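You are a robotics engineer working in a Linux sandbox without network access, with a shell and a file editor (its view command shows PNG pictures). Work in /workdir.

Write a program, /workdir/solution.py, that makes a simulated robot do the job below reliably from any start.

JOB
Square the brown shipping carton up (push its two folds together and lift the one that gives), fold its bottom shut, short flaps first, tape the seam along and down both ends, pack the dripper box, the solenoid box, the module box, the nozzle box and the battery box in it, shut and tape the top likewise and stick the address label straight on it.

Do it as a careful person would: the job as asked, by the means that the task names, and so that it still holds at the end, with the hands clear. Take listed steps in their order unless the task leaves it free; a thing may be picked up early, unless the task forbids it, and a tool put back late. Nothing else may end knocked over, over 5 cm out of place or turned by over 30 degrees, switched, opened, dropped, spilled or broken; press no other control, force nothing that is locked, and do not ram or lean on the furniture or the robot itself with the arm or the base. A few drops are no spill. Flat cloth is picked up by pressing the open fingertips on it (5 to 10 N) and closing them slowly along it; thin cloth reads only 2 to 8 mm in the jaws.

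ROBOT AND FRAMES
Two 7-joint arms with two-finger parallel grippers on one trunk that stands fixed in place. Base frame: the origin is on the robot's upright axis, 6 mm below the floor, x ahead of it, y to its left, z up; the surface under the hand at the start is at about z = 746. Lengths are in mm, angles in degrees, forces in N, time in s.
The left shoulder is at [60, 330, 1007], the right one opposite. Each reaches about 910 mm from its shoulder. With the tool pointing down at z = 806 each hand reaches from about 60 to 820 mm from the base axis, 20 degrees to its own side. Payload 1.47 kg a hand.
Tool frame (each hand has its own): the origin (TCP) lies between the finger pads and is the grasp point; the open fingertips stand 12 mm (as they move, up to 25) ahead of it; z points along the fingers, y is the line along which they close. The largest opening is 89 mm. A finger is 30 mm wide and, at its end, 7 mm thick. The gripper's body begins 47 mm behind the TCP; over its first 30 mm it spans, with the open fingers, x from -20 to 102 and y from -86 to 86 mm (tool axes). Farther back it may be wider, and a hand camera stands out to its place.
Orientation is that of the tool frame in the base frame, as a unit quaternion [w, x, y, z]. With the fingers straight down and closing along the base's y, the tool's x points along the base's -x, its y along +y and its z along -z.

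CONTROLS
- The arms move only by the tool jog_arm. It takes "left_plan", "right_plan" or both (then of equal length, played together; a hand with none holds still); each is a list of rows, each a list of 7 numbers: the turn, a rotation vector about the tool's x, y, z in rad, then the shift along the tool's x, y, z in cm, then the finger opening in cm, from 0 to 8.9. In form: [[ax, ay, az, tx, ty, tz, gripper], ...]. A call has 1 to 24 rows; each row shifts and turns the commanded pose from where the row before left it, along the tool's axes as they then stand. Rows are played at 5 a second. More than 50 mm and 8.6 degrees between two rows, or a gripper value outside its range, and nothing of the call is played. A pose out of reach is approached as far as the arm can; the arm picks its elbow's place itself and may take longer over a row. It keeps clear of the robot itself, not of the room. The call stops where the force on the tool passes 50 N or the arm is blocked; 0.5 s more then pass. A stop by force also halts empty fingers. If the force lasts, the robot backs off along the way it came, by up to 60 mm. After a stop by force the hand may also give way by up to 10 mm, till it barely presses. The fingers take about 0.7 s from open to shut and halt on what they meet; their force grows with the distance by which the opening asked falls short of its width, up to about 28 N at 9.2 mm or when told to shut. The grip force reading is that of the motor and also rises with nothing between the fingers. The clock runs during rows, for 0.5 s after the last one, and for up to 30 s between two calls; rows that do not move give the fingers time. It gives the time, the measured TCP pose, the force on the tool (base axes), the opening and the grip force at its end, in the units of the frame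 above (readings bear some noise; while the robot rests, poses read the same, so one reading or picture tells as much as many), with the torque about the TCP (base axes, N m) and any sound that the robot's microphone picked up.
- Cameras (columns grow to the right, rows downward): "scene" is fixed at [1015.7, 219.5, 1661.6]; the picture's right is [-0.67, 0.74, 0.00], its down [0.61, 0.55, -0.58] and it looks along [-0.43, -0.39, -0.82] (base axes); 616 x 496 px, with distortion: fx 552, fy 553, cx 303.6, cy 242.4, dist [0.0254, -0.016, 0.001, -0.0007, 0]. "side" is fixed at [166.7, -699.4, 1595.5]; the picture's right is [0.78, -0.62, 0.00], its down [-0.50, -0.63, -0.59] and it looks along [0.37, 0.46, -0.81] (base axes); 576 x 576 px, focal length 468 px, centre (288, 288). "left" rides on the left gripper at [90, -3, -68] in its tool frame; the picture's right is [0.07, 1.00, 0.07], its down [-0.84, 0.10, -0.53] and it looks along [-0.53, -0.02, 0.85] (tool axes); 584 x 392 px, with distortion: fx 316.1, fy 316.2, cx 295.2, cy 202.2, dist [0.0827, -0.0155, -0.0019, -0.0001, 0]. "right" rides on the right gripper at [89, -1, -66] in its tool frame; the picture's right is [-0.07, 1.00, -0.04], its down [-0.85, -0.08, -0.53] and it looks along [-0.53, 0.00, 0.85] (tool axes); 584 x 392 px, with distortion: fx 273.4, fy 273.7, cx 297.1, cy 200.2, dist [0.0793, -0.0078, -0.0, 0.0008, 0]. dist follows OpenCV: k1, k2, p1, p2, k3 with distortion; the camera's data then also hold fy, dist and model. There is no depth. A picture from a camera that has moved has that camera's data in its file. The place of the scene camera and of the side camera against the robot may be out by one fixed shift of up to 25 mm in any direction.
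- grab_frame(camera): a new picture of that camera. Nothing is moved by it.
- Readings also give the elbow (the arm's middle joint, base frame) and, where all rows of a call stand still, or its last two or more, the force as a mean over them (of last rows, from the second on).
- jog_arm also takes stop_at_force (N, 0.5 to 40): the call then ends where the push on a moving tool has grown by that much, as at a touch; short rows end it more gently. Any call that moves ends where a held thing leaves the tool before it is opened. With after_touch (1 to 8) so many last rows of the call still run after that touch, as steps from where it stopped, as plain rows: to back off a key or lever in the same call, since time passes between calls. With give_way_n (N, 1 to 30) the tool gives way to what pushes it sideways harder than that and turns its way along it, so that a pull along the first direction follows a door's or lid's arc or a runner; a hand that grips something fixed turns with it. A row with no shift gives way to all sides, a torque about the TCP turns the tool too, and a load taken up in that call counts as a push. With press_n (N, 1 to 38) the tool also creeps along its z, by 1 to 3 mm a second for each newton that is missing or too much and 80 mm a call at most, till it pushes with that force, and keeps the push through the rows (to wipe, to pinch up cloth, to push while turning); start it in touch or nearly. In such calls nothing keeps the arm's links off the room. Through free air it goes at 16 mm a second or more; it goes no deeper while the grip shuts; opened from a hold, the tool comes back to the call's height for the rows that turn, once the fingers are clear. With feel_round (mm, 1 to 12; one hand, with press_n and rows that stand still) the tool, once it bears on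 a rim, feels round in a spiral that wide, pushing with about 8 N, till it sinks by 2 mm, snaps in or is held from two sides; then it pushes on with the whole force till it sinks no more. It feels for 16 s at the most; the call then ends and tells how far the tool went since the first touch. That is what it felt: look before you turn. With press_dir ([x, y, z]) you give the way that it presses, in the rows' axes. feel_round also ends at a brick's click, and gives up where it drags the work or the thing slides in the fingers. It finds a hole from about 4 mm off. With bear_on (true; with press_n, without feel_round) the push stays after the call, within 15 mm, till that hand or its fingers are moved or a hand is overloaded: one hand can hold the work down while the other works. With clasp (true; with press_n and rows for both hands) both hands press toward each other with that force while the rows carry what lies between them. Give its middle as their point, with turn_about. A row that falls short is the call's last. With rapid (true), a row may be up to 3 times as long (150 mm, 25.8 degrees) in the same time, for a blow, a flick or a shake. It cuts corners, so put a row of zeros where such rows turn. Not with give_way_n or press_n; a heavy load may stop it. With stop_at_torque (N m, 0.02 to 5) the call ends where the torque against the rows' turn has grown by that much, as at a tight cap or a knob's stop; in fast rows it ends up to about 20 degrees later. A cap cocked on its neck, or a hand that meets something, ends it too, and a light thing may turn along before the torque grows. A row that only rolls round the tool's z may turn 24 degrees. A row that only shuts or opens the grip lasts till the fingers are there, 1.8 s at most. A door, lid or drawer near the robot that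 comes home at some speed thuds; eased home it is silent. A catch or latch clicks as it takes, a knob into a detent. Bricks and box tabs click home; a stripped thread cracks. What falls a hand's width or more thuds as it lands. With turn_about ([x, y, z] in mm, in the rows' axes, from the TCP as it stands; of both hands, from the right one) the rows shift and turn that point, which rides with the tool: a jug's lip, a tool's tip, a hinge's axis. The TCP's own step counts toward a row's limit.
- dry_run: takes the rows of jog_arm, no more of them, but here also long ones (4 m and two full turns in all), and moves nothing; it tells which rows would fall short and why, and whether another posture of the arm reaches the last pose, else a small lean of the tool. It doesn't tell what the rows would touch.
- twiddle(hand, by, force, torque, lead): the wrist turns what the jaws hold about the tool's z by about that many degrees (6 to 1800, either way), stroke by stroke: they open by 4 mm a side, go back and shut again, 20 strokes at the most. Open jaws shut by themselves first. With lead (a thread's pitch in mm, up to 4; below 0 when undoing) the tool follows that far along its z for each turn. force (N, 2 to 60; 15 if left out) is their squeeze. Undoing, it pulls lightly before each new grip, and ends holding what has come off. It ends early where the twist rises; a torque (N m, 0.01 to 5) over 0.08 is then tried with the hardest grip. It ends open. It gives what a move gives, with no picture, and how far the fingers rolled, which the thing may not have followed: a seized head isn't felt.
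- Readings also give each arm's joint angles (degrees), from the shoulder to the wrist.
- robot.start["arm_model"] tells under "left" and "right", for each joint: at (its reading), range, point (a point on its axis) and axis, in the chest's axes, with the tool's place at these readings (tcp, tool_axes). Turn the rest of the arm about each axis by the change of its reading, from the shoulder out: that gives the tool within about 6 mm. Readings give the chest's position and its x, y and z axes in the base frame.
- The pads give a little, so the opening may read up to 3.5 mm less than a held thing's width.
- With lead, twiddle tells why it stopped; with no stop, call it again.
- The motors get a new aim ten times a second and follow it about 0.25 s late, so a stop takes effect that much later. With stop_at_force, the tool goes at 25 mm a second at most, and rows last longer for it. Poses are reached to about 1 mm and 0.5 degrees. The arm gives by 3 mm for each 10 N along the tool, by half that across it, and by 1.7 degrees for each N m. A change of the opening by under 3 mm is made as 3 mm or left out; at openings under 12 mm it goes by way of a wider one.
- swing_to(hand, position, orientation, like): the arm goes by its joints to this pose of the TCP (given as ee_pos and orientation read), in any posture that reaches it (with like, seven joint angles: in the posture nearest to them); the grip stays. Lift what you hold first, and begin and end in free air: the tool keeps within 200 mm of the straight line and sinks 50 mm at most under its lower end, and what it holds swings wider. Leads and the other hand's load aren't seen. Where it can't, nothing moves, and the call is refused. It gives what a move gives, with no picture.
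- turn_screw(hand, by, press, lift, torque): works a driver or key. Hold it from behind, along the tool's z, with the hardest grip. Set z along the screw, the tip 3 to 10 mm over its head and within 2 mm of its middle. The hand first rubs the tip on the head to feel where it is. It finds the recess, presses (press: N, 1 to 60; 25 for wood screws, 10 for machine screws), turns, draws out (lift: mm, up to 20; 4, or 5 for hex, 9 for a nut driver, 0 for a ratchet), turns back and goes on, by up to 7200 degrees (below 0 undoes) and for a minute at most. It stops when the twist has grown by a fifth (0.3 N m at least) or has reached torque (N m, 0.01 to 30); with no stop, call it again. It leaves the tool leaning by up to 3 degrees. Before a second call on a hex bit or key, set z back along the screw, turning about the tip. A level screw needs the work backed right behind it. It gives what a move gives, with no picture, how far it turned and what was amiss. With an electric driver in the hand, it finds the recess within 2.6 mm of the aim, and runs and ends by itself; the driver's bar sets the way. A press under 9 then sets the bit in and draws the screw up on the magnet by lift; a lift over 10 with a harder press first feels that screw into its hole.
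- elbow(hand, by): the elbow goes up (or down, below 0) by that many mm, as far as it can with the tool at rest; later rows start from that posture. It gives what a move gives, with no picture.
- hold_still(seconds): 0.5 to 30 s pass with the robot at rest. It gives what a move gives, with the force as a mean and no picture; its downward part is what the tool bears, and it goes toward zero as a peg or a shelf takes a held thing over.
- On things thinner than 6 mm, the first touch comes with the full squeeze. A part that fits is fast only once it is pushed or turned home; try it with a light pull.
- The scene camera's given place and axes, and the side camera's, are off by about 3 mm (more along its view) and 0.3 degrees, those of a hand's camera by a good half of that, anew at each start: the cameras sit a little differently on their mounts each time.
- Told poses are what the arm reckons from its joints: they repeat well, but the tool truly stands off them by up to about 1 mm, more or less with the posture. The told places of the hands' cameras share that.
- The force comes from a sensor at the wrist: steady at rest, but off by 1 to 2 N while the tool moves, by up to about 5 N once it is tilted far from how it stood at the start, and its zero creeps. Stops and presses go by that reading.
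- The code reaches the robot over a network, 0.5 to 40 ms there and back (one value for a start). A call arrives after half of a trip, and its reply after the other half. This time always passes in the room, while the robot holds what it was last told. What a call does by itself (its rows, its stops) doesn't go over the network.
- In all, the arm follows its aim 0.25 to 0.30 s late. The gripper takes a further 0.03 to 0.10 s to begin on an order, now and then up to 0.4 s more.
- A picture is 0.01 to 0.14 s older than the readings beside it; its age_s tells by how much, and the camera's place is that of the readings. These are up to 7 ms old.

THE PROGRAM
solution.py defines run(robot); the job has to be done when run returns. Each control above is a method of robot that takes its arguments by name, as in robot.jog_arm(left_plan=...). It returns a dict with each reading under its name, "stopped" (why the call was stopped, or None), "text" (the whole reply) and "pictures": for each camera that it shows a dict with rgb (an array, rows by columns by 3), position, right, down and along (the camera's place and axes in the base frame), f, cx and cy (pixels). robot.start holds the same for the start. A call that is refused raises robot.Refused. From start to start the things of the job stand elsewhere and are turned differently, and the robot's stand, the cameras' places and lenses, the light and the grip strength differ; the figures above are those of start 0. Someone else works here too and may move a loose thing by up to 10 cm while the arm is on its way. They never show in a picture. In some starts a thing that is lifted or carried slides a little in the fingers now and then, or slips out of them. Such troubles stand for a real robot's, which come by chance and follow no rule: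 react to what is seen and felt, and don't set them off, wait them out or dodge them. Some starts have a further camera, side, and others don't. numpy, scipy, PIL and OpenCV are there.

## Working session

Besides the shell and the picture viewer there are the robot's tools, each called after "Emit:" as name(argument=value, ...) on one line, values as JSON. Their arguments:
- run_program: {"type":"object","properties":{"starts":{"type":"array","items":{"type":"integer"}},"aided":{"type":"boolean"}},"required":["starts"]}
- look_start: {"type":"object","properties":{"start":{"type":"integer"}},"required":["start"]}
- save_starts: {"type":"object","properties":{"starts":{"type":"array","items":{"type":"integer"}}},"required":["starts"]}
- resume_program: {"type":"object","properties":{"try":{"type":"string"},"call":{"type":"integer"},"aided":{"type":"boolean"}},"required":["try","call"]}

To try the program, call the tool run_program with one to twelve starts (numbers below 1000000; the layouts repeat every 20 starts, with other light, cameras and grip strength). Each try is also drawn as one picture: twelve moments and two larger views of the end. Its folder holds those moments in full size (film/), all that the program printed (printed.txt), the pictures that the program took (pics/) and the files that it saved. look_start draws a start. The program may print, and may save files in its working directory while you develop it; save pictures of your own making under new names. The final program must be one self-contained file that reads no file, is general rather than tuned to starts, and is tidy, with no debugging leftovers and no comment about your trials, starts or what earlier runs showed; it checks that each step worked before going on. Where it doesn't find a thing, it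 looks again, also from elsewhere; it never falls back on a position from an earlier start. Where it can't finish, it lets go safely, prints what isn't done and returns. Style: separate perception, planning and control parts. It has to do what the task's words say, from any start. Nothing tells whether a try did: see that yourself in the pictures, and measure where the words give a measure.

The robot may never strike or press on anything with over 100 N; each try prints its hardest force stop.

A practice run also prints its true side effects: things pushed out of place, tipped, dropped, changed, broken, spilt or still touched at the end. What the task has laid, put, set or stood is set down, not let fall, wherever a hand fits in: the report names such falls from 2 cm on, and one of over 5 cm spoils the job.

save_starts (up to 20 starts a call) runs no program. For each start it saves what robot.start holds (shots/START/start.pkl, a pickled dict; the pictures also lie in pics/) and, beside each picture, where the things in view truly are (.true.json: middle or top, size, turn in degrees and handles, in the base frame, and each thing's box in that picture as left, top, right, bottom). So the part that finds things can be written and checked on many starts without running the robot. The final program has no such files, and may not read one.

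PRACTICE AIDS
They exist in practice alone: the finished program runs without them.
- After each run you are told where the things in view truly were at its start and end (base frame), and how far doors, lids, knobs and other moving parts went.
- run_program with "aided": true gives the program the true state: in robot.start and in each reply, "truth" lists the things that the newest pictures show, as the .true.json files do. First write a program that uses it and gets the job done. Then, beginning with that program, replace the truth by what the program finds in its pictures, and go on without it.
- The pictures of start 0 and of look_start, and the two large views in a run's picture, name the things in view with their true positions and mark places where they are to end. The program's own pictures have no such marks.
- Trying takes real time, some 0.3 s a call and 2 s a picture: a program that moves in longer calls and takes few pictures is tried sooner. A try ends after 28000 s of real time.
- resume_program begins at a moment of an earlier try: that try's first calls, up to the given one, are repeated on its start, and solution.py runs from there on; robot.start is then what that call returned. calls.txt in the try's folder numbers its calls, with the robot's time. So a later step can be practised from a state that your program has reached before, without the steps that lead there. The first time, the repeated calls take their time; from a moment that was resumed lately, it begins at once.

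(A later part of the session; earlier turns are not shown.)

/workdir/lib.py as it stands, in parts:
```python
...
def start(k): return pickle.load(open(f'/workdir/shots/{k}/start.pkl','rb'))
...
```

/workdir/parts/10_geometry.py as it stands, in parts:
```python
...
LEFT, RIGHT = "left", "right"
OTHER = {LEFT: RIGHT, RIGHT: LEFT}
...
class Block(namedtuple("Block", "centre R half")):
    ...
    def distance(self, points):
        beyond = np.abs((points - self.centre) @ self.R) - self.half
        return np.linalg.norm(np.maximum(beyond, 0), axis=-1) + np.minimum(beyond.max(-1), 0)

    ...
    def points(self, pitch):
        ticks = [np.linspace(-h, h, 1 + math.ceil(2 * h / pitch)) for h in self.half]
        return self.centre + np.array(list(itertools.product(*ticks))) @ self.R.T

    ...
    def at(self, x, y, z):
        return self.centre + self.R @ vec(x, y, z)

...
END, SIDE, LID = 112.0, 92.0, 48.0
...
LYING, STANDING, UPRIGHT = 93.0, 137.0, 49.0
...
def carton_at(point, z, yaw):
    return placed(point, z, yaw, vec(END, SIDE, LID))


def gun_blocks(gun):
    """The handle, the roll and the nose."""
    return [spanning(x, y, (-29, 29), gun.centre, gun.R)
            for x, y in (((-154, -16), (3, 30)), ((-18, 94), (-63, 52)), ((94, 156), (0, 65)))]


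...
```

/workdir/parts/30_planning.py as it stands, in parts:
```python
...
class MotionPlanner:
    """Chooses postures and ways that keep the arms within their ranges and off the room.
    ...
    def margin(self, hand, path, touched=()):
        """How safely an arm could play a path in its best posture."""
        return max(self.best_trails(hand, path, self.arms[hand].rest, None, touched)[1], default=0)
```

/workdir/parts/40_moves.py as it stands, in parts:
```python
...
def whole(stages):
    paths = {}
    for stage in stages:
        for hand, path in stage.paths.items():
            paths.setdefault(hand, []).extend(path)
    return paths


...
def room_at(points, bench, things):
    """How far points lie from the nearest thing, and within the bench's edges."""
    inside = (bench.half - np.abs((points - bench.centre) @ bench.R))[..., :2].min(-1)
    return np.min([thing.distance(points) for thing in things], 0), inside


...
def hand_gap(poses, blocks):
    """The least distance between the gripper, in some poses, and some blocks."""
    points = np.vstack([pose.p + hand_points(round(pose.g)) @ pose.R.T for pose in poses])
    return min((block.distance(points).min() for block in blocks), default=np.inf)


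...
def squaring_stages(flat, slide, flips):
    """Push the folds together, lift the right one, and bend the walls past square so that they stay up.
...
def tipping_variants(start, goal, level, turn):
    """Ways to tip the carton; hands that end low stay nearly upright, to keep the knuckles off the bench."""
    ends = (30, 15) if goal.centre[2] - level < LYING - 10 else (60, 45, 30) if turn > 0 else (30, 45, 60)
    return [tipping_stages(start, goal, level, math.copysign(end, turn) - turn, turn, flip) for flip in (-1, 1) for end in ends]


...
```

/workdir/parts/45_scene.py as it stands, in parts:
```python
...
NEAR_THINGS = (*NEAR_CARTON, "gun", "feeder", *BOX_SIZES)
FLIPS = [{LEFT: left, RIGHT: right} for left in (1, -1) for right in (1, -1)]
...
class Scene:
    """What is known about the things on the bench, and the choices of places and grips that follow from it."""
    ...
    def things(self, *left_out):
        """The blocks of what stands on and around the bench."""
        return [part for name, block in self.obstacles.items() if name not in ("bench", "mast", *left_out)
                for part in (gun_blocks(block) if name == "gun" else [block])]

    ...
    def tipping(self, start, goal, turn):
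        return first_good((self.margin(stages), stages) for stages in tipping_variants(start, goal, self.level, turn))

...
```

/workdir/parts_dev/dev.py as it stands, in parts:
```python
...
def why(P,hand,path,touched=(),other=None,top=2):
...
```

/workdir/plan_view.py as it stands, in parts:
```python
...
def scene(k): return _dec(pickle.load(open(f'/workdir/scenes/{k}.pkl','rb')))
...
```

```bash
            margin = min(margin, self.tipping(plan[1], carton_at(plan[1].centre, self.level + STANDING, flat.yaw), 90)[0])
        return margin, plan

    def dragging(self, flat):
        """Stages that slide the flat carton to where it can be squared, or at least turn it toward that, and the place."""
        points = np.vstack([thing.points(15) for thing in self.things("carton", "wall", "back")])
        points = points[points[:, 2] < self.level + 30]
        wanted, off = np.minimum(flat.distance(points) - 1, 8), wrap(flat.yaw + 85)

        def flat_at(place):
            return placed(place, flat.centre[2], place[2] - 85, FLAT_HALF)

        def suits(place):
            return (room_at(flat_at(place).centre, self.bench, [flat])[1] > 125
                    and all((carton.distance(points) > wanted).all() for carton in dragged(flat, flat_at(place))[:0:-1]))

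        def rated():
            shifts = np.arange(-120, 121, 20)
            places = itertools.product(flat.centre[0] + shifts, flat.centre[1] + shifts, off + np.arange(-70, 71, 10))
            for goal in map(flat_at, spread_out(places, vec(490, -150, 0), vec(45, 45, 18), suits, 24)):
                margin = self.squaring(goal)[0] if abs(off) < 105 else 14
                if margin > 0:
                    ways = (dragging_stages(flat, goal, flips) for flips in FLIPS)
                    ease, stages = first_good((self.margin(stages), stages) for stages in ways)
                    yield min(margin, ease), (stages, goal)

        return chosen(rated(), "room to square the carton")

    def tipping(self, start, goal, turn):
        return first_good((self.margin(stages), stages) for stages in tipping_variants(start, goal, self.level, turn))

    def taping(self, carton):
        """The margin that holding and taping leave the arms at a place of the carton, and the right arm's bulk."""
        gone = dict.fromkeys(BOX_SIZES if carton.centre[2] - self.level < LYING else ())
        planner = self.planner.supposing({RIGHT: gun_balls(gun_as_held())}, gun=None, carton=carton, **gone)
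        return planner.pairing(Flaps(carton).left_path(), TapeRun(carton, gun_as_held()).path(),
                               planner.arms[RIGHT].rest, (*NEAR_CARTON, LEFT, RIGHT))

    def work_places(self, height):
        """Free places for the erect carton, from the one that suits two arms best on."""
        things, ring = self.things("carton"), Block(np.zeros(3), np.eye(3), vec(END + 12, STANDING, 0)).points(25)

        def suits(place):
            carton = carton_at(place, self.level + 20, place[2])
            return (room_at(carton.corners(), self.bench, things[:1])[1].min() > 15
                    and room_at(carton.centre + ring @ carton.R.T, self.bench, things)[0].min() > 12)

        places = itertools.product(range(390, 631, 15), range(-360, 1, 15), range(-100, -54, 5))
        return (carton_at(place, self.level + height, place[2])
                for place in spread_out(places, vec(480, -165, -80), vec(45, 45, 9), suits, 40))

    def standing_place(self):
        """Where to stand the tube, so that both arms can shut and tape its bottom."""
        def margins(carton):
            yield self.tipping(self.carton, carton, 90)[0]
            yield self.taping(carton)[0]

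        return chosen(((least(margins(carton)), carton) for carton in self.work_places(STANDING)), "place to work on the carton")

    def turning(self):
        """Where to lay the carton and then to set it upright for all the rest of the job, and which way to tip it."""
        def margins(lying, upright, turn):
            yield self.tipping(lying, upright, turn)[0]
            yield self.tipping(self.carton, lying, turn)[0]
            later = self.planner.supposing(carton=upright, **dict.fromkeys(BOX_SIZES))
            shaft = [Packing(upright, {}).overhead(Pose(upright.at(-30, 0, 0), leaning(upright.R[:, 0], 0), 50))]
            shaft += [shaft[0]._replace(p=upright.at(-30, across, -20)) for across in (0, 35, -35)]
            yield first_good((later.margin(hand, shaft, NEAR_CARTON), hand) for hand in OTHER)[0]
            yield first_good((later.margin(LEFT, [grasp], ("feeder", "bench")), grasp) for grasp in label_grasps(self.label))[0]
            yield self.taping(upright)[0]

        plans = ((carton_at(upright.centre, self.level + LYING, upright.yaw), upright, turn)
                 for upright in self.work_places(UPRIGHT) for turn in (-90, 90))
        return chosen(((least(margins(*plan)), plan) for plan in plans), "room to turn the carton over")

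    # ---- the boxes ----

    def packing_grips(self, name, box):
        """Margins, each with a hand and its grip, for taking a box from where it lies into the carton."""
        packing = Packing(self.carton, self.packed)
        grasps = box_grasps(box, self.things(name), (25, 12, 0) if name == "dripper" else (0, 5))
        for hand, grasp in itertools.product(OTHER, grasps):
            pose = packing.setting_pose(name, box.relative_to(grasp), 2 * box.half[1] + 7)
            paths = (from_above(grasp), [packing.overhead(pose), pose])
            yield least(self.planner.margin(hand, path, NEAR_THINGS) for path in paths), (hand, grasp)

    def relay(self, name, box):
        """A hand, its grip and its last pose, to move an awkward box to where it can be taken for packing."""
        grips = [(hand, grasp) for grasp in box_grasps(box, self.things(name), (0, 25, 45, 60), crosswise=True) for hand in OTHER
                 if self.planner.margin(hand, from_above(grasp), NEAR_THINGS) > 4]
        spots = free_spots(self.bench, self.things(name), self.carton.at(-250, -40, 0), 62)

        def rated():
            for spot in spread_out(spots, spots[0], 80, lambda _: True, 8) if grips and len(spots) else ():
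                for turn in (0, 45, -45, 90, -90):
                    goal = placed(spot, box.centre[2], box.yaw + turn, box.half)
                    if first_good(self.packing_grips(name, goal), 10)[0] >= 10:
                        for hand, grasp in grips:
                            pose = box.relative_to(grasp).carrier(goal.centre, goal.R, grasp.g)
                            if hand_gap([pose], self.things(name)) > 5:
                                yield self.planner.margin(hand, from_above(pose), NEAR_THINGS), (hand, grasp, pose)

        return chosen(rated(), f"way to get hold of the {name} box", 8)

E
cat > parts/55_lookout.py <<'E'

BENCH_UNDER_SHOULDERS = 267     # a first guess, good to some cm; the height is then felt
WALL_GAP = 70                   # from the bench's left end to the wall
SURVEY_SPOTS = ((RIGHT, 510, -530), (RIGHT, 480, -180), (LEFT, 470, 190))
FURTHER_SPOTS = ((LEFT, 370, 170), (LEFT, 640, 100), (RIGHT, 640, -350), (RIGHT, 400, -620), (LEFT, 480, 320))


class Lookout:
    """Takes the hands' cameras to the things, and keeps the scene up to date."""

    def __init__(self, hands, scene):
        self.hands, self.scene = hands, scene

    def picture(self, hand, target, reach, slant=0.0, bias=np.zeros(3)):
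        """A picture of a point from above, slanting away from the shoulder at least as much as asked."""
        away = unit(at_height(target - self.hands.planner.arms[hand].shoulder, 0))
        self.hands.approach(hand, [[pose] for more in (0, 0.25, 0.6)
                                   for pose in viewing_poses(target, reach, away * (slant + more) + bias - Z, self.hands.aim[hand])])
        return self.hands.look(hand)

    def pictures(self, hand, target, reach, slant=0.0, bias=np.zeros(3)):
        """One picture of a point, then further ones from elsewhere for as long as they are wanted."""
        for farther, aside in ((0, 0 * X), (60, 0.3 * Y), (60, -0.3 * Y), (130, 0.25 * X)):
            with contextlib.suppress(NoWay):
                yield self.picture(hand, target, reach + farther, slant, bias + aside)

    def overviews(self, spots):
        for hand, x, y in spots:
            with contextlib.suppress(NoWay):
                yield self.picture(hand, vec(x, y, self.scene.level), 470, bias=X * (x - 390) / 650)

    # ---- the whole bench ----

    def note_all(self, views):
        """Find all things in some views; returns the names of those that are not to be seen."""
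        scene, level = self.scene, self.scene.level
        bench = scene.bench = find_bench(views, level)
        scene.label, gun = find_label(views, bench), find_gun(views, level)
        found = {"carton": find_flat_carton(views, level), "gun": gun, "leaflet": find_leaflet(views, bench),
                 "feeder": scene.label and feeder_under(scene.label),
                 **{name: find_box(views, name, level, [gun] if gun else []) for name in BOX_SIZES}}
        scene.obstacles.update({name: block for name, block in found.items() if block},
                               bench=bench._replace(half=bench.half + (10, 300, 0)),
                               back=spanning((bench.half[0], 3000), (-3000, 3000), (0, 3000), bench.centre, bench.R))
        return [name for name, block in found.items() if not block]

    def feel_level(self, views):
        """The height of the bench, by a touch on a bare spot of it."""
        hands = self.hands
        for spot in free_spots(self.scene.bench, self.scene.things(), vec(500, -100, 0), 45)[:120:4]:
            hand, patch = LEFT if spot[1] > 0 else RIGHT, Block(spot, np.eye(3), vec(30, 30, 0)).points(6)
            if share(views, "wood", patch) < 0.97:
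                continue
            poses = [tip_pose(spot, R) for R in upright_turns(hands.aim[hand])]
            try:
                pose = poses[hands.approach(hand, [from_above(pose, 120) for pose in poses], ("bench",))]
            except NoWay:
                continue
            hands.move({hand: shifted(pose, Z * 50)})
            touched = hands.move({hand: shifted(pose, -Z * 50)}, step=5, touch=3)
            level = hands.pose(hand).p[2] - tip_reach(0)
            hands.shift(hand, Z * 120)
            if touched:
                return level
        raise Failed("the height of the bench cannot be felt")

    def survey(self):
        hands, scene = self.hands, self.scene
        level = scene.level = hands.planner.arms[LEFT].shoulder[2] - BENCH_UNDER_SHOULDERS
        views = [hands.look(hand) for hand in OTHER]
        end = bench_edge(views, level, np.arange(56, 125.), np.arange(250, 1000, 4.))
        scene.obstacles.update(wall=spanning((end.distance + WALL_GAP, 3000), (-3000, 3000), (0, 3000), R=rot(Z, end.yaw)),
                               bench=spanning((0, 3000), (-3000, 3000), (0, level + 110)),
                               back=spanning((620, 3000), (-3000, 3000), (0, level + 300)))
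        views += self.overviews(SURVEY_SPOTS)
        self.note_all(views)
        scene.level = self.feel_level(views)
        further = self.overviews(FURTHER_SPOTS)
        while (missing := self.note_all(views)) and (view := next(further, None)):
            views.append(view)
        if set(missing) - {"leaflet"}:
            raise Failed("not to be seen: " + ", ".join(missing))

    # ---- single things ----

    def locate(self, name, find, free_hands, reach=320):
        """Look closely at a thing where it was last seen; if it is gone, look around for it."""
        def close_look(target):
            hand = min(free_hands, key=lambda hand: norm(target - self.hands.planner.arms[hand].shoulder) + 150 * OUTWARD[hand])
            return next(filter(None, map(find, self.pictures(hand, target, reach))), None)

        target = self.scene.obstacles[name].centre
        spots = [spot for spot in SURVEY_SPOTS[::-1] + FURTHER_SPOTS if spot[0] in free_hands]
        thing = close_look(target) or next(filter(None, map(find, self.overviews(spots))), None)
        if not thing:
            raise Failed(f"the {name} is not to be seen")
        if norm(thing.centre - target) > 70:
            thing = close_look(thing.centre) or thing
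        self.scene.obstacles[name] = thing
        return thing

    def flat_carton(self):
        return self.locate("carton", lambda view: find_flat_carton([view], self.scene.level), [RIGHT], 430)

    def gun(self):
        return self.locate("gun", lambda view: find_gun([view], self.scene.level), [RIGHT], 340)

    def label(self):
        scene = self.scene
        scene.label = self.locate("feeder", lambda view: find_label([view], scene.bench), [LEFT], 280)
        scene.obstacles["feeder"] = feeder_under(scene.label)
        return scene.label

    def box_in(self, name, view):
        view.cover([self.scene.obstacles["carton"]])
        return find_box([view], name, self.scene.level, [self.scene.obstacles["gun"]])

    def box(self, name):
        return self.locate(name, partial(self.box_in, name), list(OTHER))

    def carton(self, hand, state):
        """Find the erect carton anew; returns the picture and the angle by which the walls are askew."""
        scene, bulk = self.scene, self.scene.obstacles["carton"]
        if state == "tube":
            views = self.pictures(hand, bulk.at(-40, 0, bulk.half[2]), 340, bias=bulk.R[:, 0] * 0.65)
        else:
            views = self.pictures(hand, bulk.at(0, 0, bulk.half[2]), 300, 0.22)
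        for view in views:
            if found := fit_carton(view, state, scene.carton):
                scene.note_carton(found[0], state in ("shut", "taped"))
                return view, found[1]
        raise Failed(f"the carton is not to be seen as it should be now ({state})")

    def packed(self, hand, name):
        """Look into the carton for a box; returns it, or None."""
        scene = self.scene
        view = self.carton(hand, "open")[0]
        foot = scene.carton.at(*Packing(scene.carton, scene.packed).target(name, np.zeros(3)))[2]
        box = find_box([view], name, foot, [scene.obstacles["gun"]])
        return box if box and scene.obstacles["carton"].distance(box.centre) < -10 else None

    def tape_holds(self):
        """Whether the flaps stay shut, with tape along the seam and down both ends."""
        view = self.carton(LEFT, "taped")[0]
        carton = self.scene.carton
        u, n = carton.R[:, 0], carton.R[:, 1]
        checks = [shows_tape(view, (carton.at(-100, 0, LID), carton.at(100, 0, LID)), n)]
        for hand, side in OUTWARD.items():
            tab = carton.at(side * END, 0, LID - 20), carton.at(side * END, 0, LID - 36)
            with contextlib.suppress(NoWay):
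                checks.append(shows_tape(self.picture(hand, tab[0], 260, bias=-side * u * 0.7), tab, n))
        return all(checks)

E
python3 - <<'E'
from ed import sub
s=open('/tmp/parts_old/60_job.py').read()
fold=s[s.index('    # ---- shutting and taping ----'):s.index('    def take_gun')]
fold=fold.replace('Flaps(self.carton)','Flaps(self.scene.carton)').replace('self.taping_room(self.carton)','self.scene.taping(flaps.carton)').replace('self.note_carton(self.carton, shut=True)','self.scene.note_carton(flaps.carton, shut=True)').replace('self.locate_carton(','self.lookout.carton(')
open('parts/60_job.py','w').write('''
# ======================================================================================
# THE JOB
# ======================================================================================

class Job:
    """The steps of the job. Each looks first, acts, and checks what came of it."""

    def __init__(self, hands):
        self.hands, self.scene = hands, Scene(hands.planner)
        self.lookout = Lookout(hands, self.scene)
        self.unloaded, self.gun_home = {}, None

    def steps(self):
        return [("survey the bench", self.lookout.survey), ("square the carton", self.square),
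                ("stand the carton up", self.stand_up), ("fold the bottom shut", partial(self.fold, 120, 3)),
                ("tape the bottom", self.tape), ("turn the carton over", self.turn_over),
                *[(f"pack the {name} box", partial(self.pack, name)) for name in BOX_SIZES],
                ("fold the top shut", partial(self.fold, 104, 9)), ("tape the top", self.tape),
                ("stick the label on", self.stick_label)]

    def clear_hands(self, hands):
        for hand in hands:
            self.hands.withdraw(hand, self.scene.level + 270)

    def insist(self, action, hands=(LEFT, RIGHT), tries=3):
        """Do something; if it fails, take the hands clear and begin it anew."""
        for _ in range(tries - 1):
            try:
                return action()
            except Failed as trouble:
                print(f"trying again: {trouble}")
                self.clear_hands(hands)
        return action()

    def press_along(self, paths, force, travel, step):
        """Bear down at the start of paths, given by hand, and keep that depth along them."""
        hands = self.hands
        for hand in paths:
            hands.bear(hand, -Z, force, self.unloaded[hand], travel)
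        hands.move({hand: [shifted(pose, hands.aim[hand].p - path[0].p) for pose in path[1:]]
                    for hand, path in paths.items()}, step=step)

    def tare(self, *hands):
        self.unloaded.update({hand: self.hands.force(hand) for hand in hands})

    # ---- erecting and turning the carton ----

    def drag(self, flat):
        (reach, slide, leave), goal = self.scene.dragging(flat)
        self.hands.approach_both(whole([reach, slide, leave]), NEAR_THINGS)
        self.hands.play(reach)
        self.tare(LEFT, RIGHT)
        self.press_along(slide.paths, 8, 20, slide.step)
        self.hands.play(leave)
        self.scene.obstacles["carton"] = goal
        self.hands.park(LEFT)

    def open_up(self):
        hands, scene = self.hands, self.scene
        for drags_left in (3, 2, 1, 0):
            flat = self.lookout.flat_carton()
            margin, plan = scene.squaring(flat)
            if margin > 2 * drags_left:
                break
            if not drags_left:
                raise Failed("the carton does not come to lie where it can be squared")
            self.drag(flat)
        stages, tube = plan
        hands.approach_both(whole(stages), NEAR_THINGS)
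        if hands.play(*stages[:2]):
            raise Failed("a finger has met something beside the fold")
        hands.play(*stages[2:-1])
        hands.wait(14)
        hands.play(stages[-1])
        scene.note_carton(tube)
        if abs(self.lookout.carton(LEFT, "tube")[1]) > 14:
            raise Failed("the carton does not stay square")

    def square(self):
        self.insist(self.open_up)

    def tip(self, goal, turn):
        hands, start = self.hands, self.scene.carton
        stages = chosen([self.scene.tipping(start, goal, turn)], "room to clasp the carton")
        reach, squeeze, carry, land, release, leave = stages
        hands.approach_both(whole(stages), NEAR_THINGS)
        hands.play(reach)
        unloaded = hands.force(RIGHT) - hands.force(LEFT)
        hands.play(squeeze)
        if (hands.force(RIGHT) - hands.force(LEFT) - unloaded) @ start.R[:, 0] < 8:
            raise Failed("the hands have no hold of the carton")
        hands.play(carry, land)
        hands.move({hand: shifted(hands.aim[hand], goal.R[:, 0] * OUTWARD[hand] * 6) for hand in OTHER}, step=3)
        hands.play(release, leave)
        self.scene.note_carton(goal)

    def stand_up(self):
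        self.tip(self.scene.standing_place(), 90)
        self.lookout.carton(RIGHT, "open")

    def turn_over(self):
        lying, upright, turn = self.scene.turning()
        self.tip(lying, turn)
        self.tip(upright, turn)
        self.hands.park(RIGHT)
        self.lookout.carton(LEFT, "open")

'''+fold+'''    def take_gun(self):
        hands, obstacles = self.hands, self.scene.obstacles
        gun = self.lookout.gun()
        grasps = gun_grasps(gun)
        grasp = grasps[hands.approach(RIGHT, [from_above(pose) for pose in grasps], ("gun", "bench"))]
        seen = find_gun([hands.look(RIGHT)], self.scene.level)
        if seen and norm(seen.at(*GUN_ROLL) - gun.at(*GUN_ROLL)) > 8:
            raise Failed("the tape gun has been moved")
        hands.move({RIGHT: shifted(grasp, Z * 40)})
        if hands.move({RIGHT: grasp}, step=10, touch=8):
            raise Failed("the fingers have come down on the tape gun")
        if not 12 < hands.grip(RIGHT, 0) < 32:
            hands.grip(RIGHT, grasp.g)
            raise Failed("the fingers have missed the tape gun")
        self.gun_home = self.gun_home or (opened(grasp, 0), gun)
        del obstacles["gun"]
        hands.planner.loads[RIGHT] = gun_balls(gun_as_held())
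        hands.shift(RIGHT, Z * 12, step=3)
        hands.shift(RIGHT, Z * 100, step=25)

    def return_gun(self):
        hands, (grasp, gun) = self.hands, self.gun_home
        hands.approach(RIGHT, [from_above(grasp)], ("bench",))
        hands.move({RIGHT: shifted(grasp, Z * 25)}, step=20)
        hands.move({RIGHT: shifted(grasp, -Z * 6)}, step=5, touch=7)
        hands.grip(RIGHT, 60)
        hands.planner.loads[RIGHT], self.scene.obstacles["gun"], self.gun_home = None, gun, None
        hands.shift(RIGHT, Z * 110)

    def lay_tape(self):
        hands, carton, held = self.hands, self.scene.carton, gun_as_held()
        flaps = Flaps(carton)
        hands.approach(RIGHT, [TapeRun(carton, held).path()], (*NEAR_CARTON, LEFT), hands.bulk(LEFT, [flaps.on_corner(0)]))
        gun = fit_held_gun(hands.look(RIGHT), held.carried_by(hands.pose(RIGHT)))
        way = TapeRun(carton, gun.relative_to(hands.pose(RIGHT)) if gun else held)
        hands.bear(LEFT, -Z, 20, self.unloaded[LEFT], 16)

        hands.move({RIGHT: way.lead_in()}, step=25)
        self.tare(RIGHT)
        hands.bear(RIGHT, way.ahead, 6.5, self.unloaded[RIGHT], 25)
        hands.move({RIGHT: way.climb(way.place(hands.aim[RIGHT])[0])}, step=6)
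        hands.bear(RIGHT, -Z, 7, self.unloaded[RIGHT], 10)
        top = way.place(hands.aim[RIGHT])[1]
        hands.move({RIGHT: way.first_half(top)}, step=8)

        hands.move({LEFT: flaps.to_corner()}, step=18)
        hands.bear(LEFT, -Z, 20, self.unloaded[LEFT], 18)
        hands.move({RIGHT: way.second_half(top)}, step=7)
        hands.bear(RIGHT, -way.ahead, 6.5, hands.force(RIGHT), 22)
        hands.move({RIGHT: way.descent(way.place(hands.aim[RIGHT])[0])}, step=6)
        hands.move({RIGHT: way.cut()}, step=20)
        hands.move({LEFT: flaps.on_corner(90)})

    def tape(self):
        self.insist(self.take_gun, [RIGHT])
        self.lay_tape()
        self.return_gun()
        if not self.lookout.tape_holds():
            raise Failed("the tape does not lie along the seam and down both ends")

    # ---- packing ----

    def lift_box(self, hand, name, grasp):
        """Grip a box and lift it; returns the box in the tool's frame."""
        hands, obstacles = self.hands, self.scene.obstacles
        hands.reach(hand, [from_above(grasp)], NEAR_THINGS)
        box, seen = obstacles[name], self.lookout.box_in(name, hands.look(hand))
        if not seen or norm(seen.centre - box.centre) > 7:
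            obstacles[name] = seen or box
            raise Failed(f"the {name} box has been moved")
        hands.move({hand: shifted(grasp, Z * 45)})
        if hands.move({hand: grasp}, step=10, touch=6):
            raise Failed(f"the fingers have come down on something at the {name} box")
        held = box.relative_to(grasp)
        if not hands.grip_gently(hand, 2 * np.abs(held.R[1]) @ held.half):
            hands.grip(hand, grasp.g)
            raise Failed(f"the fingers have missed the {name} box")
        del obstacles[name]
        hands.planner.loads[hand] = np.array([[*held.at(side * held.half[0] / 2, 0, 0), 34] for side in (-1, 1)])
        hands.shift(hand, Z * 10, step=5)
        hands.shift(hand, Z * 100, step=30)
        return held

    def set_box_down(self, hand, pose):
        """Lower the held box to a pose, till it stands, and let go of it."""
        hands = self.hands
        holding = opened(pose, hands.aim[hand].g)
        hands.move({hand: shifted(holding, Z * 50)}, step=30)
        if not hands.move({hand: shifted(holding, -Z * 12)}, step=10, touch=3) or hands.pose(hand).p[2] > pose.p[2] + 20:
            raise Failed("the box does not come to stand where it should")
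        hands.grip(hand, pose.g)
        hands.planner.loads[hand] = None

    def relay(self, name, box):
        hand, grasp, pose = self.scene.relay(name, box)
        held = self.lift_box(hand, name, grasp)
        self.hands.reach(hand, [from_above(opened(pose, self.hands.aim[hand].g))], NEAR_THINGS)
        self.set_box_down(hand, pose)
        self.scene.obstacles[name] = held.carried_by(pose)
        self.hands.shift(hand, Z * 110)

    def bring_in(self, name):
        """Set a box into the carton; returns the hand that did it."""
        hands, scene = self.hands, self.scene
        box = self.lookout.box(name)
        margin, grip = first_good(scene.packing_grips(name, box), 10)
        if margin < 3:
            self.relay(name, box)
            box = self.lookout.box(name)
            grip = chosen(scene.packing_grips(name, box), f"way to take the {name} box", 10)
        hand, grasp = grip
        held = self.lift_box(hand, name, grasp)
        packing = Packing(scene.carton, scene.packed)
        pose = packing.setting_pose(name, held, hands.width(hand) + 7)
        hands.reach(hand, [[opened(step, hands.aim[hand].g) for step in (packing.overhead(pose), pose)]], NEAR_CARTON)
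        self.set_box_down(hand, pose)
        hands.shift(hand, Z * 42, step=20)
        hands.move({hand: packing.overhead(hands.aim[hand])})
        return hand

    def pack(self, name):
        hands, scene = self.hands, self.scene
        hand = self.insist(partial(self.bring_in, name), tries=5)
        for pushes_left in (2, 1, 0):
            box = self.lookout.packed(hand, name)
            if not box:
                raise Failed(f"the {name} box is not to be seen in the carton")
            packing = Packing(scene.carton, scene.packed)
            push = packing.pushing_path(name, box)
            if not push or not pushes_left:
                break
            hands.reach(hand, [[packing.overhead(push[0]), *push, packing.overhead(push[-1])]], NEAR_CARTON)
            hands.move({hand: push[0]}, step=30)
            if not hands.move({hand: push[1]}, step=10, touch=5):
                hands.move({hand: push[2:]}, step=10)
            hands.move({hand: packing.overhead(hands.aim[hand])})
        scene.packed[name] = box

    # ---- labelling ----

    def take_label(self):
        hands, label = self.hands, self.lookout.label()
        back = -label.R[:, 0]
        paths = [from_above(shifted(grasp, back * 45), 60) + [grasp] for grasp in (opened(pose, 30) for pose in label_grasps(label))]
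        _, before, grasp = paths[hands.reach(LEFT, paths, ("feeder", "bench"))]
        hands.move({LEFT: before})
        if hands.move({LEFT: grasp}, step=10, touch=6):
            hands.move({LEFT: before})
            raise Failed("the fingers have met the label feeder")
        hands.grip(LEFT, 0)
        hands.shift(LEFT, (back + Z) * 30, step=4)
        hands.shift(LEFT, back * 20 + Z * 90, step=15)
        if share([hands.look(LEFT)], "white", Block(label.at(10, 0, 0), label.R, vec(30, 40, 0)).points(8)) > 0.4:
            raise Failed("the label has stayed on the feeder")
        hands.planner.loads[LEFT] = np.array([(x, 0, z, 32) for x in (-25, 25) for z in (45, 95)])

    def press_label(self, way, along, across=0):
        self.hands.move({RIGHT: [shifted(self.hands.aim[RIGHT], Z * 12), way.pressing(along, across, 12), way.pressing(along, across)]}, step=15)
        self.hands.bear(RIGHT, -Z, 9, self.unloaded[RIGHT], 12)

    def stick_label(self):
        hands, scene = self.hands, self.scene
        self.insist(self.take_label, [LEFT])
        ways = [Labelling(scene.carton, side, flip) for side in (-1, 1) for flip in (1, -1)]
        way = ways[hands.reach(LEFT, [way.laying() + way.leaving() for way in ways], NEAR_CARTON)]
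        hands.approach(RIGHT, [[way.pressing(120, 0, 70), way.pressing(38), way.pressing(-38)]],
                       (*NEAR_CARTON, LEFT), hands.bulk(LEFT, way.laying()))
        self.tare(RIGHT)
        hands.move({LEFT: way.laying()}, step=8)
        self.press_label(way, 38)
        self.press_label(way, 10)
        hands.move({LEFT: way.leaving()}, step=8)
        hands.planner.loads[LEFT] = None
        for along, across in ((-38, 0), (-38, 30), (0, 30), (38, 30), (38, -30), (0, -30), (-38, -30)):
            self.press_label(way, along, across)
        hands.shift(RIGHT, Z * 90)
        if not label_lies_at(self.lookout.picture(RIGHT, way.place.centre, 280), way.place):
            raise Failed("the label does not lie straight on the carton")

''')
sub('60',('''        self.unloaded.update({hand: hands.force(hand) for hand in paths})
        hands.move({hand: path[1] for hand, path in paths.items()}, step=8)
        for hand in paths:
            hands.bear(hand, -Z, 12, self.unloaded[hand], 7)
        hands.move({hand: [shifted(pose, hands.aim[hand].p - path[1].p) for pose in path[2:6]] + path[6:]
                    for hand, path in paths.items()}, step=9)
''','''        self.tare(*paths)
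        hands.move({hand: path[1] for hand, path in paths.items()}, step=8)
        self.press_along({hand: path[1:6] for hand, path in paths.items()}, 12, 7, 9)
        hands.move({hand: path[6:] for hand, path in paths.items()}, step=9)
'''))
sub('22',('''    white = Outlines(views, [2.0 * cv2.morphologyEx(mask["white"].astype(np.uint8), cv2.MORPH_CLOSE, np.ones((5, 5))) - 1
                             for mask in masks])
''','''    white = white_outlines(views)
'''),('def find_label(','''def white_outlines(views):
    masks = [colour_masks(view)["white"].astype(np.uint8) for view in views]
    return Outlines(views, [2.0 * cv2.morphologyEx(mask, cv2.MORPH_CLOSE, np.ones((5, 5))) - 1 for mask in masks])


def label_lies_at(view, place):
    """Whether the label lies near a place and in line with it."""
    white, start = white_outlines([view]), vec(*place.centre[:2], place.yaw)
    score, best = climb(lambda x: white.weight(placed(x, place.centre[2], x[2], LABEL_HALF).corners(), place.centre),
                        [start], vec(6, 6, 5))
    return score > 2000 and (np.abs(best - start) < (20, 20, 7)).all()


def find_label('''))
# dev hooks
sub('parts_dev/dev.py',
("{k: v for k, v in s.job.__dict__.items() if k not in ('hands', 'planner', 'obstacles', 'views')}","[{k: v for k, v in o.__dict__.items() if k not in ('hands', 'planner', 'obstacles', 'scene', 'lookout')} for o in (s.job, s.job.scene)]"),
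(".__name__ != 'Job'",".__name__ not in ('Job', 'Lookout')"))
open('parts_dev/main.py','w').write('''def start_job(b):
    j = Job(b); j.done = []
    if b.jobstate: j.__dict__.update(b.jobstate[0]); j.scene.__dict__.update(b.jobstate[1])
    b.job = j; return j
def main(b):
    j = start_job(b)
    for name, step in j.steps():
        if name in j.done: continue
        step(); j.done.append(name); print(f"== #{b.n} t{b.reading['clock']:.0f} cpu{time.process_time():.0f} {name}")
        if UNTIL and UNTIL in name: break
_chosen = chosen
def chosen(rated, wanted, enough=14):
    t = time.process_time(); m, c = first_good(rated, enough); bl = [x for x in ([c] if isinstance(c, Block) else c or []) if isinstance(x, Block)]
    if m < enough or bl or 'hold' in wanted: print('  chose', wanted[:14], round(m), bl and (bl[-1].centre[:2].round().tolist(), round(bl[-1].yaw)), f'{time.process_time() - t:.0f}s')
    return _chosen([(m, c)], wanted)
''')
open('parts_dev/mockjob.py','w').write('''_L = Lookout
class Lookout(_L):
    def survey(s):
        k = int(sys.argv[1]); c = s.scene; ob, c.level, c.bench, c.label = _dec(pickle.load(open(f'/workdir/scenes/{k}.pkl', 'rb'))); c.obstacles.update(ob)
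        list(s.overviews(SURVEY_SPOTS)); G = globals(); s.inside = {}
        G['find_flat_carton'] = lambda *a: c.obstacles['carton']; G['find_gun'] = lambda *a: c.obstacles['gun']; G['find_label'] = lambda *a: c.label
        G['fit_carton'] = lambda *a: (c.carton, 0); G['fit_held_gun'] = lambda *a: None; G['shows_tape'] = G['label_lies_at'] = lambda *a: True; G['share'] = lambda *a: 0
    def box_in(s, name, view): return s.scene.obstacles[name]
    def packed(s, hand, name):
        s.carton(hand, 'open'); c = s.scene; h = BOX_SIZES[name] / 2; t = Packing(c.carton, c.packed).target(name, h)
        if name not in s.inside: t = np.clip(t, (-99, -12, -99), (30, 12, 99))
        s.inside[name] = 1; return Block(c.carton.at(*t), c.carton.R, h)
Hands.ct = Hands.bear = Hands.look = Hands.save = lambda *a: None
_g = Hands.grip
Hands.grip = lambda s, hand, opening: _g(s, hand, opening) * 0 + 20
Hands.grip_gently = lambda s, hand, w: _g(s, hand, w) or True
def _force(s, hand):
    L = sys._getframe(1).f_locals
    return L['start'].R[:, 0] * OUTWARD[hand] * 10 if 'squeeze' in L and 'unloaded' in L else np.zeros(3)
Hands.force = _force
Job.insist = lambda s, action, *a, **k: action()
''')
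E
cat > mk <<'E'
#!/bin/bash
# mk k... : mock scenes, brief
./b mockjob; cp solution.py /tmp/mocksol.py
for k in "$@"; do ( OMP_NUM_THREADS=1 OPENBLAS_NUM_THREADS=1 python3 mock.py $k > /tmp/mk$k.txt 2>&1 ) & [ $(jobs -r | wc -l) -ge 2 ] && wait -n; done; wait
for k in "$@"; do echo "--- $k $(grep '^==' /tmp/mk$k.txt | tail -1) $(grep '^  chose' /tmp/mk$k.txt | sed 's/  chose//; s/place to work/S/; s/room to turn t/U/; s/\.0//g' | tr '\n' ';')"; grep -q 'label on' /tmp/mk$k.txt || grep -v '^  \|^Trace\|^==\|^$\| end, real' /tmp/mk$k.txt | tail -${N:-3} | cut -c1-240; done
E
sed -i "s#/workdir/solution.py#/tmp/mocksol.py#" mock.py
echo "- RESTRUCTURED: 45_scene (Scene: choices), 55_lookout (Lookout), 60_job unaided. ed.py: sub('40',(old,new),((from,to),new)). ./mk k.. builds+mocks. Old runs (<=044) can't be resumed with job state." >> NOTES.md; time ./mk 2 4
```

```text
--- 2 == #275 t575 cpu11 stick the label on  S  23 ([480, -165], -80) 1s; U 18 ([450, -165], -85) 2s;
--- 4 == #297 t627 cpu17 stick the label on  room to square 17 ([422, -160], -64) 2s; S  24 ([495, -165], -85) 2s; U 20 ([465, -195], -85) 5s;
real	0m17.417s
user	0m27.838s
sys	0m0.493s
```

```bash
cd /workdir && time N=2 ./mk 0 1 3 5 6 7 8 9 10 11 12 13 14 15 16 17 18 19
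```

```text
--- 0 == #161 t346 cpu9 pack the solenoid box  room to square 17 ([480, -273], -101) 1s; S  16 ([480, -225], -85) 0s; U 18 ([480, -225], -85) 1s;
why: first pose unreachable [ 506.7 -192.1 1007. ]
EXC pack:2100 > reach:1644 > _approach:2255 > approach:1627 NoWay('the left arm finds no clear way')
--- 1 == #296 t616 cpu35 stick the label on  room to square 23 ([380, -286], -112) 2s; S  14 ([420, -195], -75) 0s; U 15 ([420, -255], -85) 22s;
--- 3 == #282 t578 cpu13 stick the label on  room to square 18 ([480, -129], -82) 1s; S  22 ([480, -165], -80) 0s; U 20 ([450, -135], -80) 4s;
--- 5 == #312 t645 cpu38 stick the label on  room to square 20 ([503, -167], -98) 1s; S  20 ([480, -165], -80) 0s; U 10 ([390, -180], -80) 25s; room to clasp  10 [] 0s; way to get hol 41 [] 0s;
--- 6 == #3 t6 cpu0 survey the bench  room to square 0 [] 3s;
EXC square:1903 > <lambda>:2303 > open_up:1890 > drag:1872 > dragging:1370 > chosen:2282 > chosen:1300 Failed('there is no room to square the carton')
--- 7 == #3 t6 cpu0 survey the bench  room to square 0 [] 1s;
EXC square:1903 > <lambda>:2303 > open_up:1890 > drag:1872 > dragging:1370 > chosen:2282 > chosen:1300 Failed('there is no room to square the carton')
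--- 8 == #289 t611 cpu19 stick the label on  room to square 22 ([382, -310], -110) 2s; S  24 ([465, -210], -85) 0s; U 14 ([420, -255], -90) 7s;
--- 9 == #151 t319 cpu15 pack the solenoid box  S  21 ([465, -210], -80) 1s; U 16 ([465, -225], -90) 8s;
why left -2 [ 49.  54.   5.  30.  -3.  95. -39.] self 123 {'other': (135, 19, 15, 0, 19)} slack 33 J 4 jump 15 bend 30 lost 0 / 20
EXC pack:2100 > reach:1644 > _approach:2255 > approach:1627 NoWay('the left arm finds no clear way')
--- 10 == #288 t598 cpu15 stick the label on  room to square 26 ([528, -119], -86) 1s; S  14 ([525, -165], -80) 1s; U 14 ([525, -135], -85) 2s;
--- 11 == #25 t76 cpu23 square the carton  room to square 6 ([523, -244], -86) 20s; S  0 [] 30s;
EXC stand_up:1921 > standing_place:1401 > chosen:2282 > chosen:1300 Failed('there is no place to work on the carton')
--- 12 == #3 t6 cpu0 survey the bench  room to square 0 [] 5s;
EXC square:1903 > <lambda>:2303 > open_up:1890 > drag:1872 > dragging:1370 > chosen:2282 > chosen:1300 Failed('there is no room to square the carton')
--- 13 == #122 t281 cpu10 turn the carton over  room to square 21 ([491, -143], -81) 1s; S  22 ([480, -165], -80) 0s; U 17 ([480, -135], -85) 1s;
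#127 {'left hand out of reach': 1}
EXC pack:2091 > <lambda>:2303 > bring_in:2080 > lift_box:2040 > move:1539 Failed('left hand out of reach')
--- 14 == #296 t628 cpu14 stick the label on  room to square 29 ([389, -234], -101) 4s; S  24 ([450, -165], -80) 0s; U 19 ([450, -165], -80) 1s;
--- 15 == #3 t6 cpu0 survey the bench  room to square 0 [] 0s;
EXC square:1903 > <lambda>:2303 > open_up:1890 > drag:1872 > dragging:1370 > chosen:2282 > chosen:1300 Failed('there is no room to square the carton')
--- 16 == #284 t606 cpu13 stick the label on  room to square 20 ([469, -57], -106) 2s; S  16 ([465, -90], -80) 1s; U 18 ([465, -90], -80) 1s;
--- 17 == #275 t565 cpu35 stick the label on  S  20 ([480, -210], -80) 1s; U 11 ([420, -255], -85) 26s; room to clasp  11 [] 0s;
--- 18 == #116 t273 cpu86 turn the carton over  room to square 5 ([412, -371], -108) 21s; S  6 ([435, -315], -85) 27s; U 13 ([465, -285], -85) 32s; room to clasp  13 [] 0s;
why: first pose unreachable [ 462.3 -253.9  993. ]
EXC pack:2100 > reach:1644 > _approach:2255 > approach:1627 NoWay('the left arm finds no clear way')
--- 19 == #287 t605 cpu12 stick the label on  room to square 18 ([482, -117], -77) 1s; S  17 ([480, -165], -80) 0s; U 17 ([450, -165], -85) 1s;
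real	3m37.300s
user	6m20.670s
sys	0m3.932s
```

```bash
cd /workdir && cat >> plan_view.py <<'E'
def mkscene(k):
    c=Scene(MotionPlanner(start(k))); ob,c.level,c.bench,c.label=scene(k); c.obstacles.update(ob); return c
_d=open('parts_dev/dev.py').read(); exec(_d[_d.index('def why'):_d.index('_ap=')])
def gaps(c,stages):
    P=whole(stages); o=[]
    for h in P:
        for n,b in c.obstacles.items():
            if n in('carton','bench','mast'): continue
            g=[hand_gap([p],gun_blocks(b) if n=='gun' else [b]) for p in P[h]]
            if min(g)<6: o.append(f'{h[0]}:{n}@{np.argmin(g)}={min(g):.0f}')
    return o
E
python3 - <<'E'
from plan_view import *
for k in range(20):
    c=mkscene(k); f=c.obstacles['carton']; tube=carton_at(f.at(160+END-201,0,0),c.level+LYING,f.yaw)
    st=[squaring_stages(f,130,fl) for fl in (FLIPS[0],FLIPS[3])]
    pts=np.vstack([t.points(15) for t in c.things('carton','wall','back')])
    print(k,round(f.yaw),'in',round(room_at(tube.centre,c.bench,c.things())[1]),'d',round(f.distance(pts).min()),gaps(c,st[0]),[round(c.planner.margin(h,whole(s)[h],NEAR_THINGS)) for h in OTHER for s in st],'tip',round(c.tipping(tube,carton_at(tube.centre,c.level+STANDING,f.yaw),90)[0]))
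E
```

```text
0 -101 in 238 d 39 [] [26, 24, 53, 44] tip 0
1 -102 in 150 d 13 ['r:gun@1=-1'] [48, 0, 36, 36] tip 9
2 -88 in 150 d 9 [] [38, 25, 51, 46] tip 25
3 -62 in 225 d 0 ['r:gun@1=-3'] [30, 30, 25, 23] tip 0
4 -4 in 292 d 4 ['r:leaflet@2=-24'] [4, 44, 0, 0] tip 0
5 -98 in 254 d 20 ['r:gun@2=2'] [52, 22, 48, 40] tip 20
6 -103 in 187 d 2 ['l:feeder@2=-5', 'r:gun@2=1'] [53, 21, 52, 39] tip 21
7 -72 in 182 d 0 ['r:gun@1=-26'] [36, 36, 47, 43] tip 0
8 -90 in 223 d 11 ['l:dripper@1=3'] [42, 37, 49, 44] tip 21
9 -102 in 154 d -2 [] [51, 0, 44, 41] tip 21
10 -46 in 258 d 42 [] [0, 20, 0, 0] tip 0
11 -126 in 150 d 27 [] [0, 0, 52, 44] tip 0
12 -81 in 199 d 9 ['l:nozzle@1=1', 'r:gun@2=2'] [38, 34, 49, 46] tip 0
13 -61 in 232 d 0 [] [28, 28, 4, 4] tip 0
14 -71 in 240 d 7 ['r:gun@2=2'] [25, 25, 48, 45] tip 0
15 2 in 348 d 20 [] [2, 55, 0, 0] tip 0
16 -96 in 142 d 3 ['l:battery@2=-1'] [53, 14, 46, 33] tip 36
17 -103 in 161 d 5 [] [49, 7, 40, 40] tip 19
18 -108 in 252 d 39 [] [0, 0, 53, 47] tip 0
19 -57 in 286 d 24 ['r:gun@2=2'] [27, 23, 0, 0] tip 0
```

```bash
cd /workdir && python3 - <<'E'
from plan_view import *
for k in (0,1,3,7,12,13,14,19):
    c=mkscene(k); f=c.obstacles['carton']; tube=carton_at(f.at(160+END-201,0,0),c.level+LYING,f.yaw)
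    vs=tipping_variants(tube,carton_at(tube.centre,c.level+STANDING,f.yaw),c.level,90)
    print(k,tube.centre[:2],[[round(c.planner.margin(h,whole(s)[h],NEAR_THINGS)) for s in vs] for h in OTHER],gaps(c,vs[0]))
    if k in (0,12,13):
        for s in (vs[0],vs[3]): why(c.planner,LEFT if k==0 else RIGHT,whole(s)[LEFT if k==0 else RIGHT],NEAR_THINGS,None,1)
E
```

```text
0 [ 527.2 -383.1] [[0, 0, 0, 0, 0, 0], [0, 5, 32, 0, 5, 29]] ['r:gun@1=5']
why left -1000 [  91.  108. -109.  100.  156.   94.   75.] self 138 {'mast': (-33, 3, 2)} slack 6 J 2 jump 28 bend 4 lost 17 / 31
why left -1000 [  90.  111. -112.  101.  159.   95. -102.] self 138 {'mast': (-27, 3, 2)} slack 2 J 2 jump 30 bend 3 lost 17 / 31
1 [ 364.4 -355.7] [[28, 20, 0, 36, 26, 2], [40, 36, 33, 37, 29, 23]] ['r:gun@1=4']
3 [ 572.7 -191.9] [[15, 7, 13, 25, 26, 33], [0, 0, 0, 0, 0, 0]] ['r:gun@1=-2']
7 [ 516.3 -296.3] [[25, 14, 6, 29, 40, 32], [0, 0, 0, 0, 0, 0]] ['r:gun@1=-2']
12 [ 470.2 -358. ] [[28, 15, 2, 31, 35, 24], [0, 0, 16, 0, 0, 15]] ['r:gun@1=5']
why right -1000 [  88.  -39. -124.  106.   18.   72.   23.] self 37 {} slack 16 J 4 jump 24 bend 13 lost 23 / 31
why right -1000 [  81.  -47. -114.  106.    8.   70. -150.] self 35 {} slack 15 J 4 jump 26 bend 12 lost 23 / 31
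13 [ 585.1 -204.8] [[15, 10, 17, 30, 43, 40], [0, 0, 0, 0, 0, 0]] ['r:gun@1=5']
why right -1000 [  5.  58. -51.  63.  81. 113.  10.] self 106 {} slack 27 J 4 jump 18 bend 24 lost 14 / 31
why right -1000 [ 128.  -61. -123.   68.    3.   81. -141.] self 121 {} slack 16 J 1 jump 32 bend 23 lost 15 / 31
14 [ 472.4 -301.2] [[21, 10, 18, 21, 18, 27], [0, 0, 1, 0, 0, 0]] ['r:leaflet@22=3']
19 [ 600.7 -137. ] [[13, 9, 17, 21, 22, 31], [0, 0, 0, 0, 0, 0]] ['r:gun@1=5', 'r:leaflet@21=-8']
```

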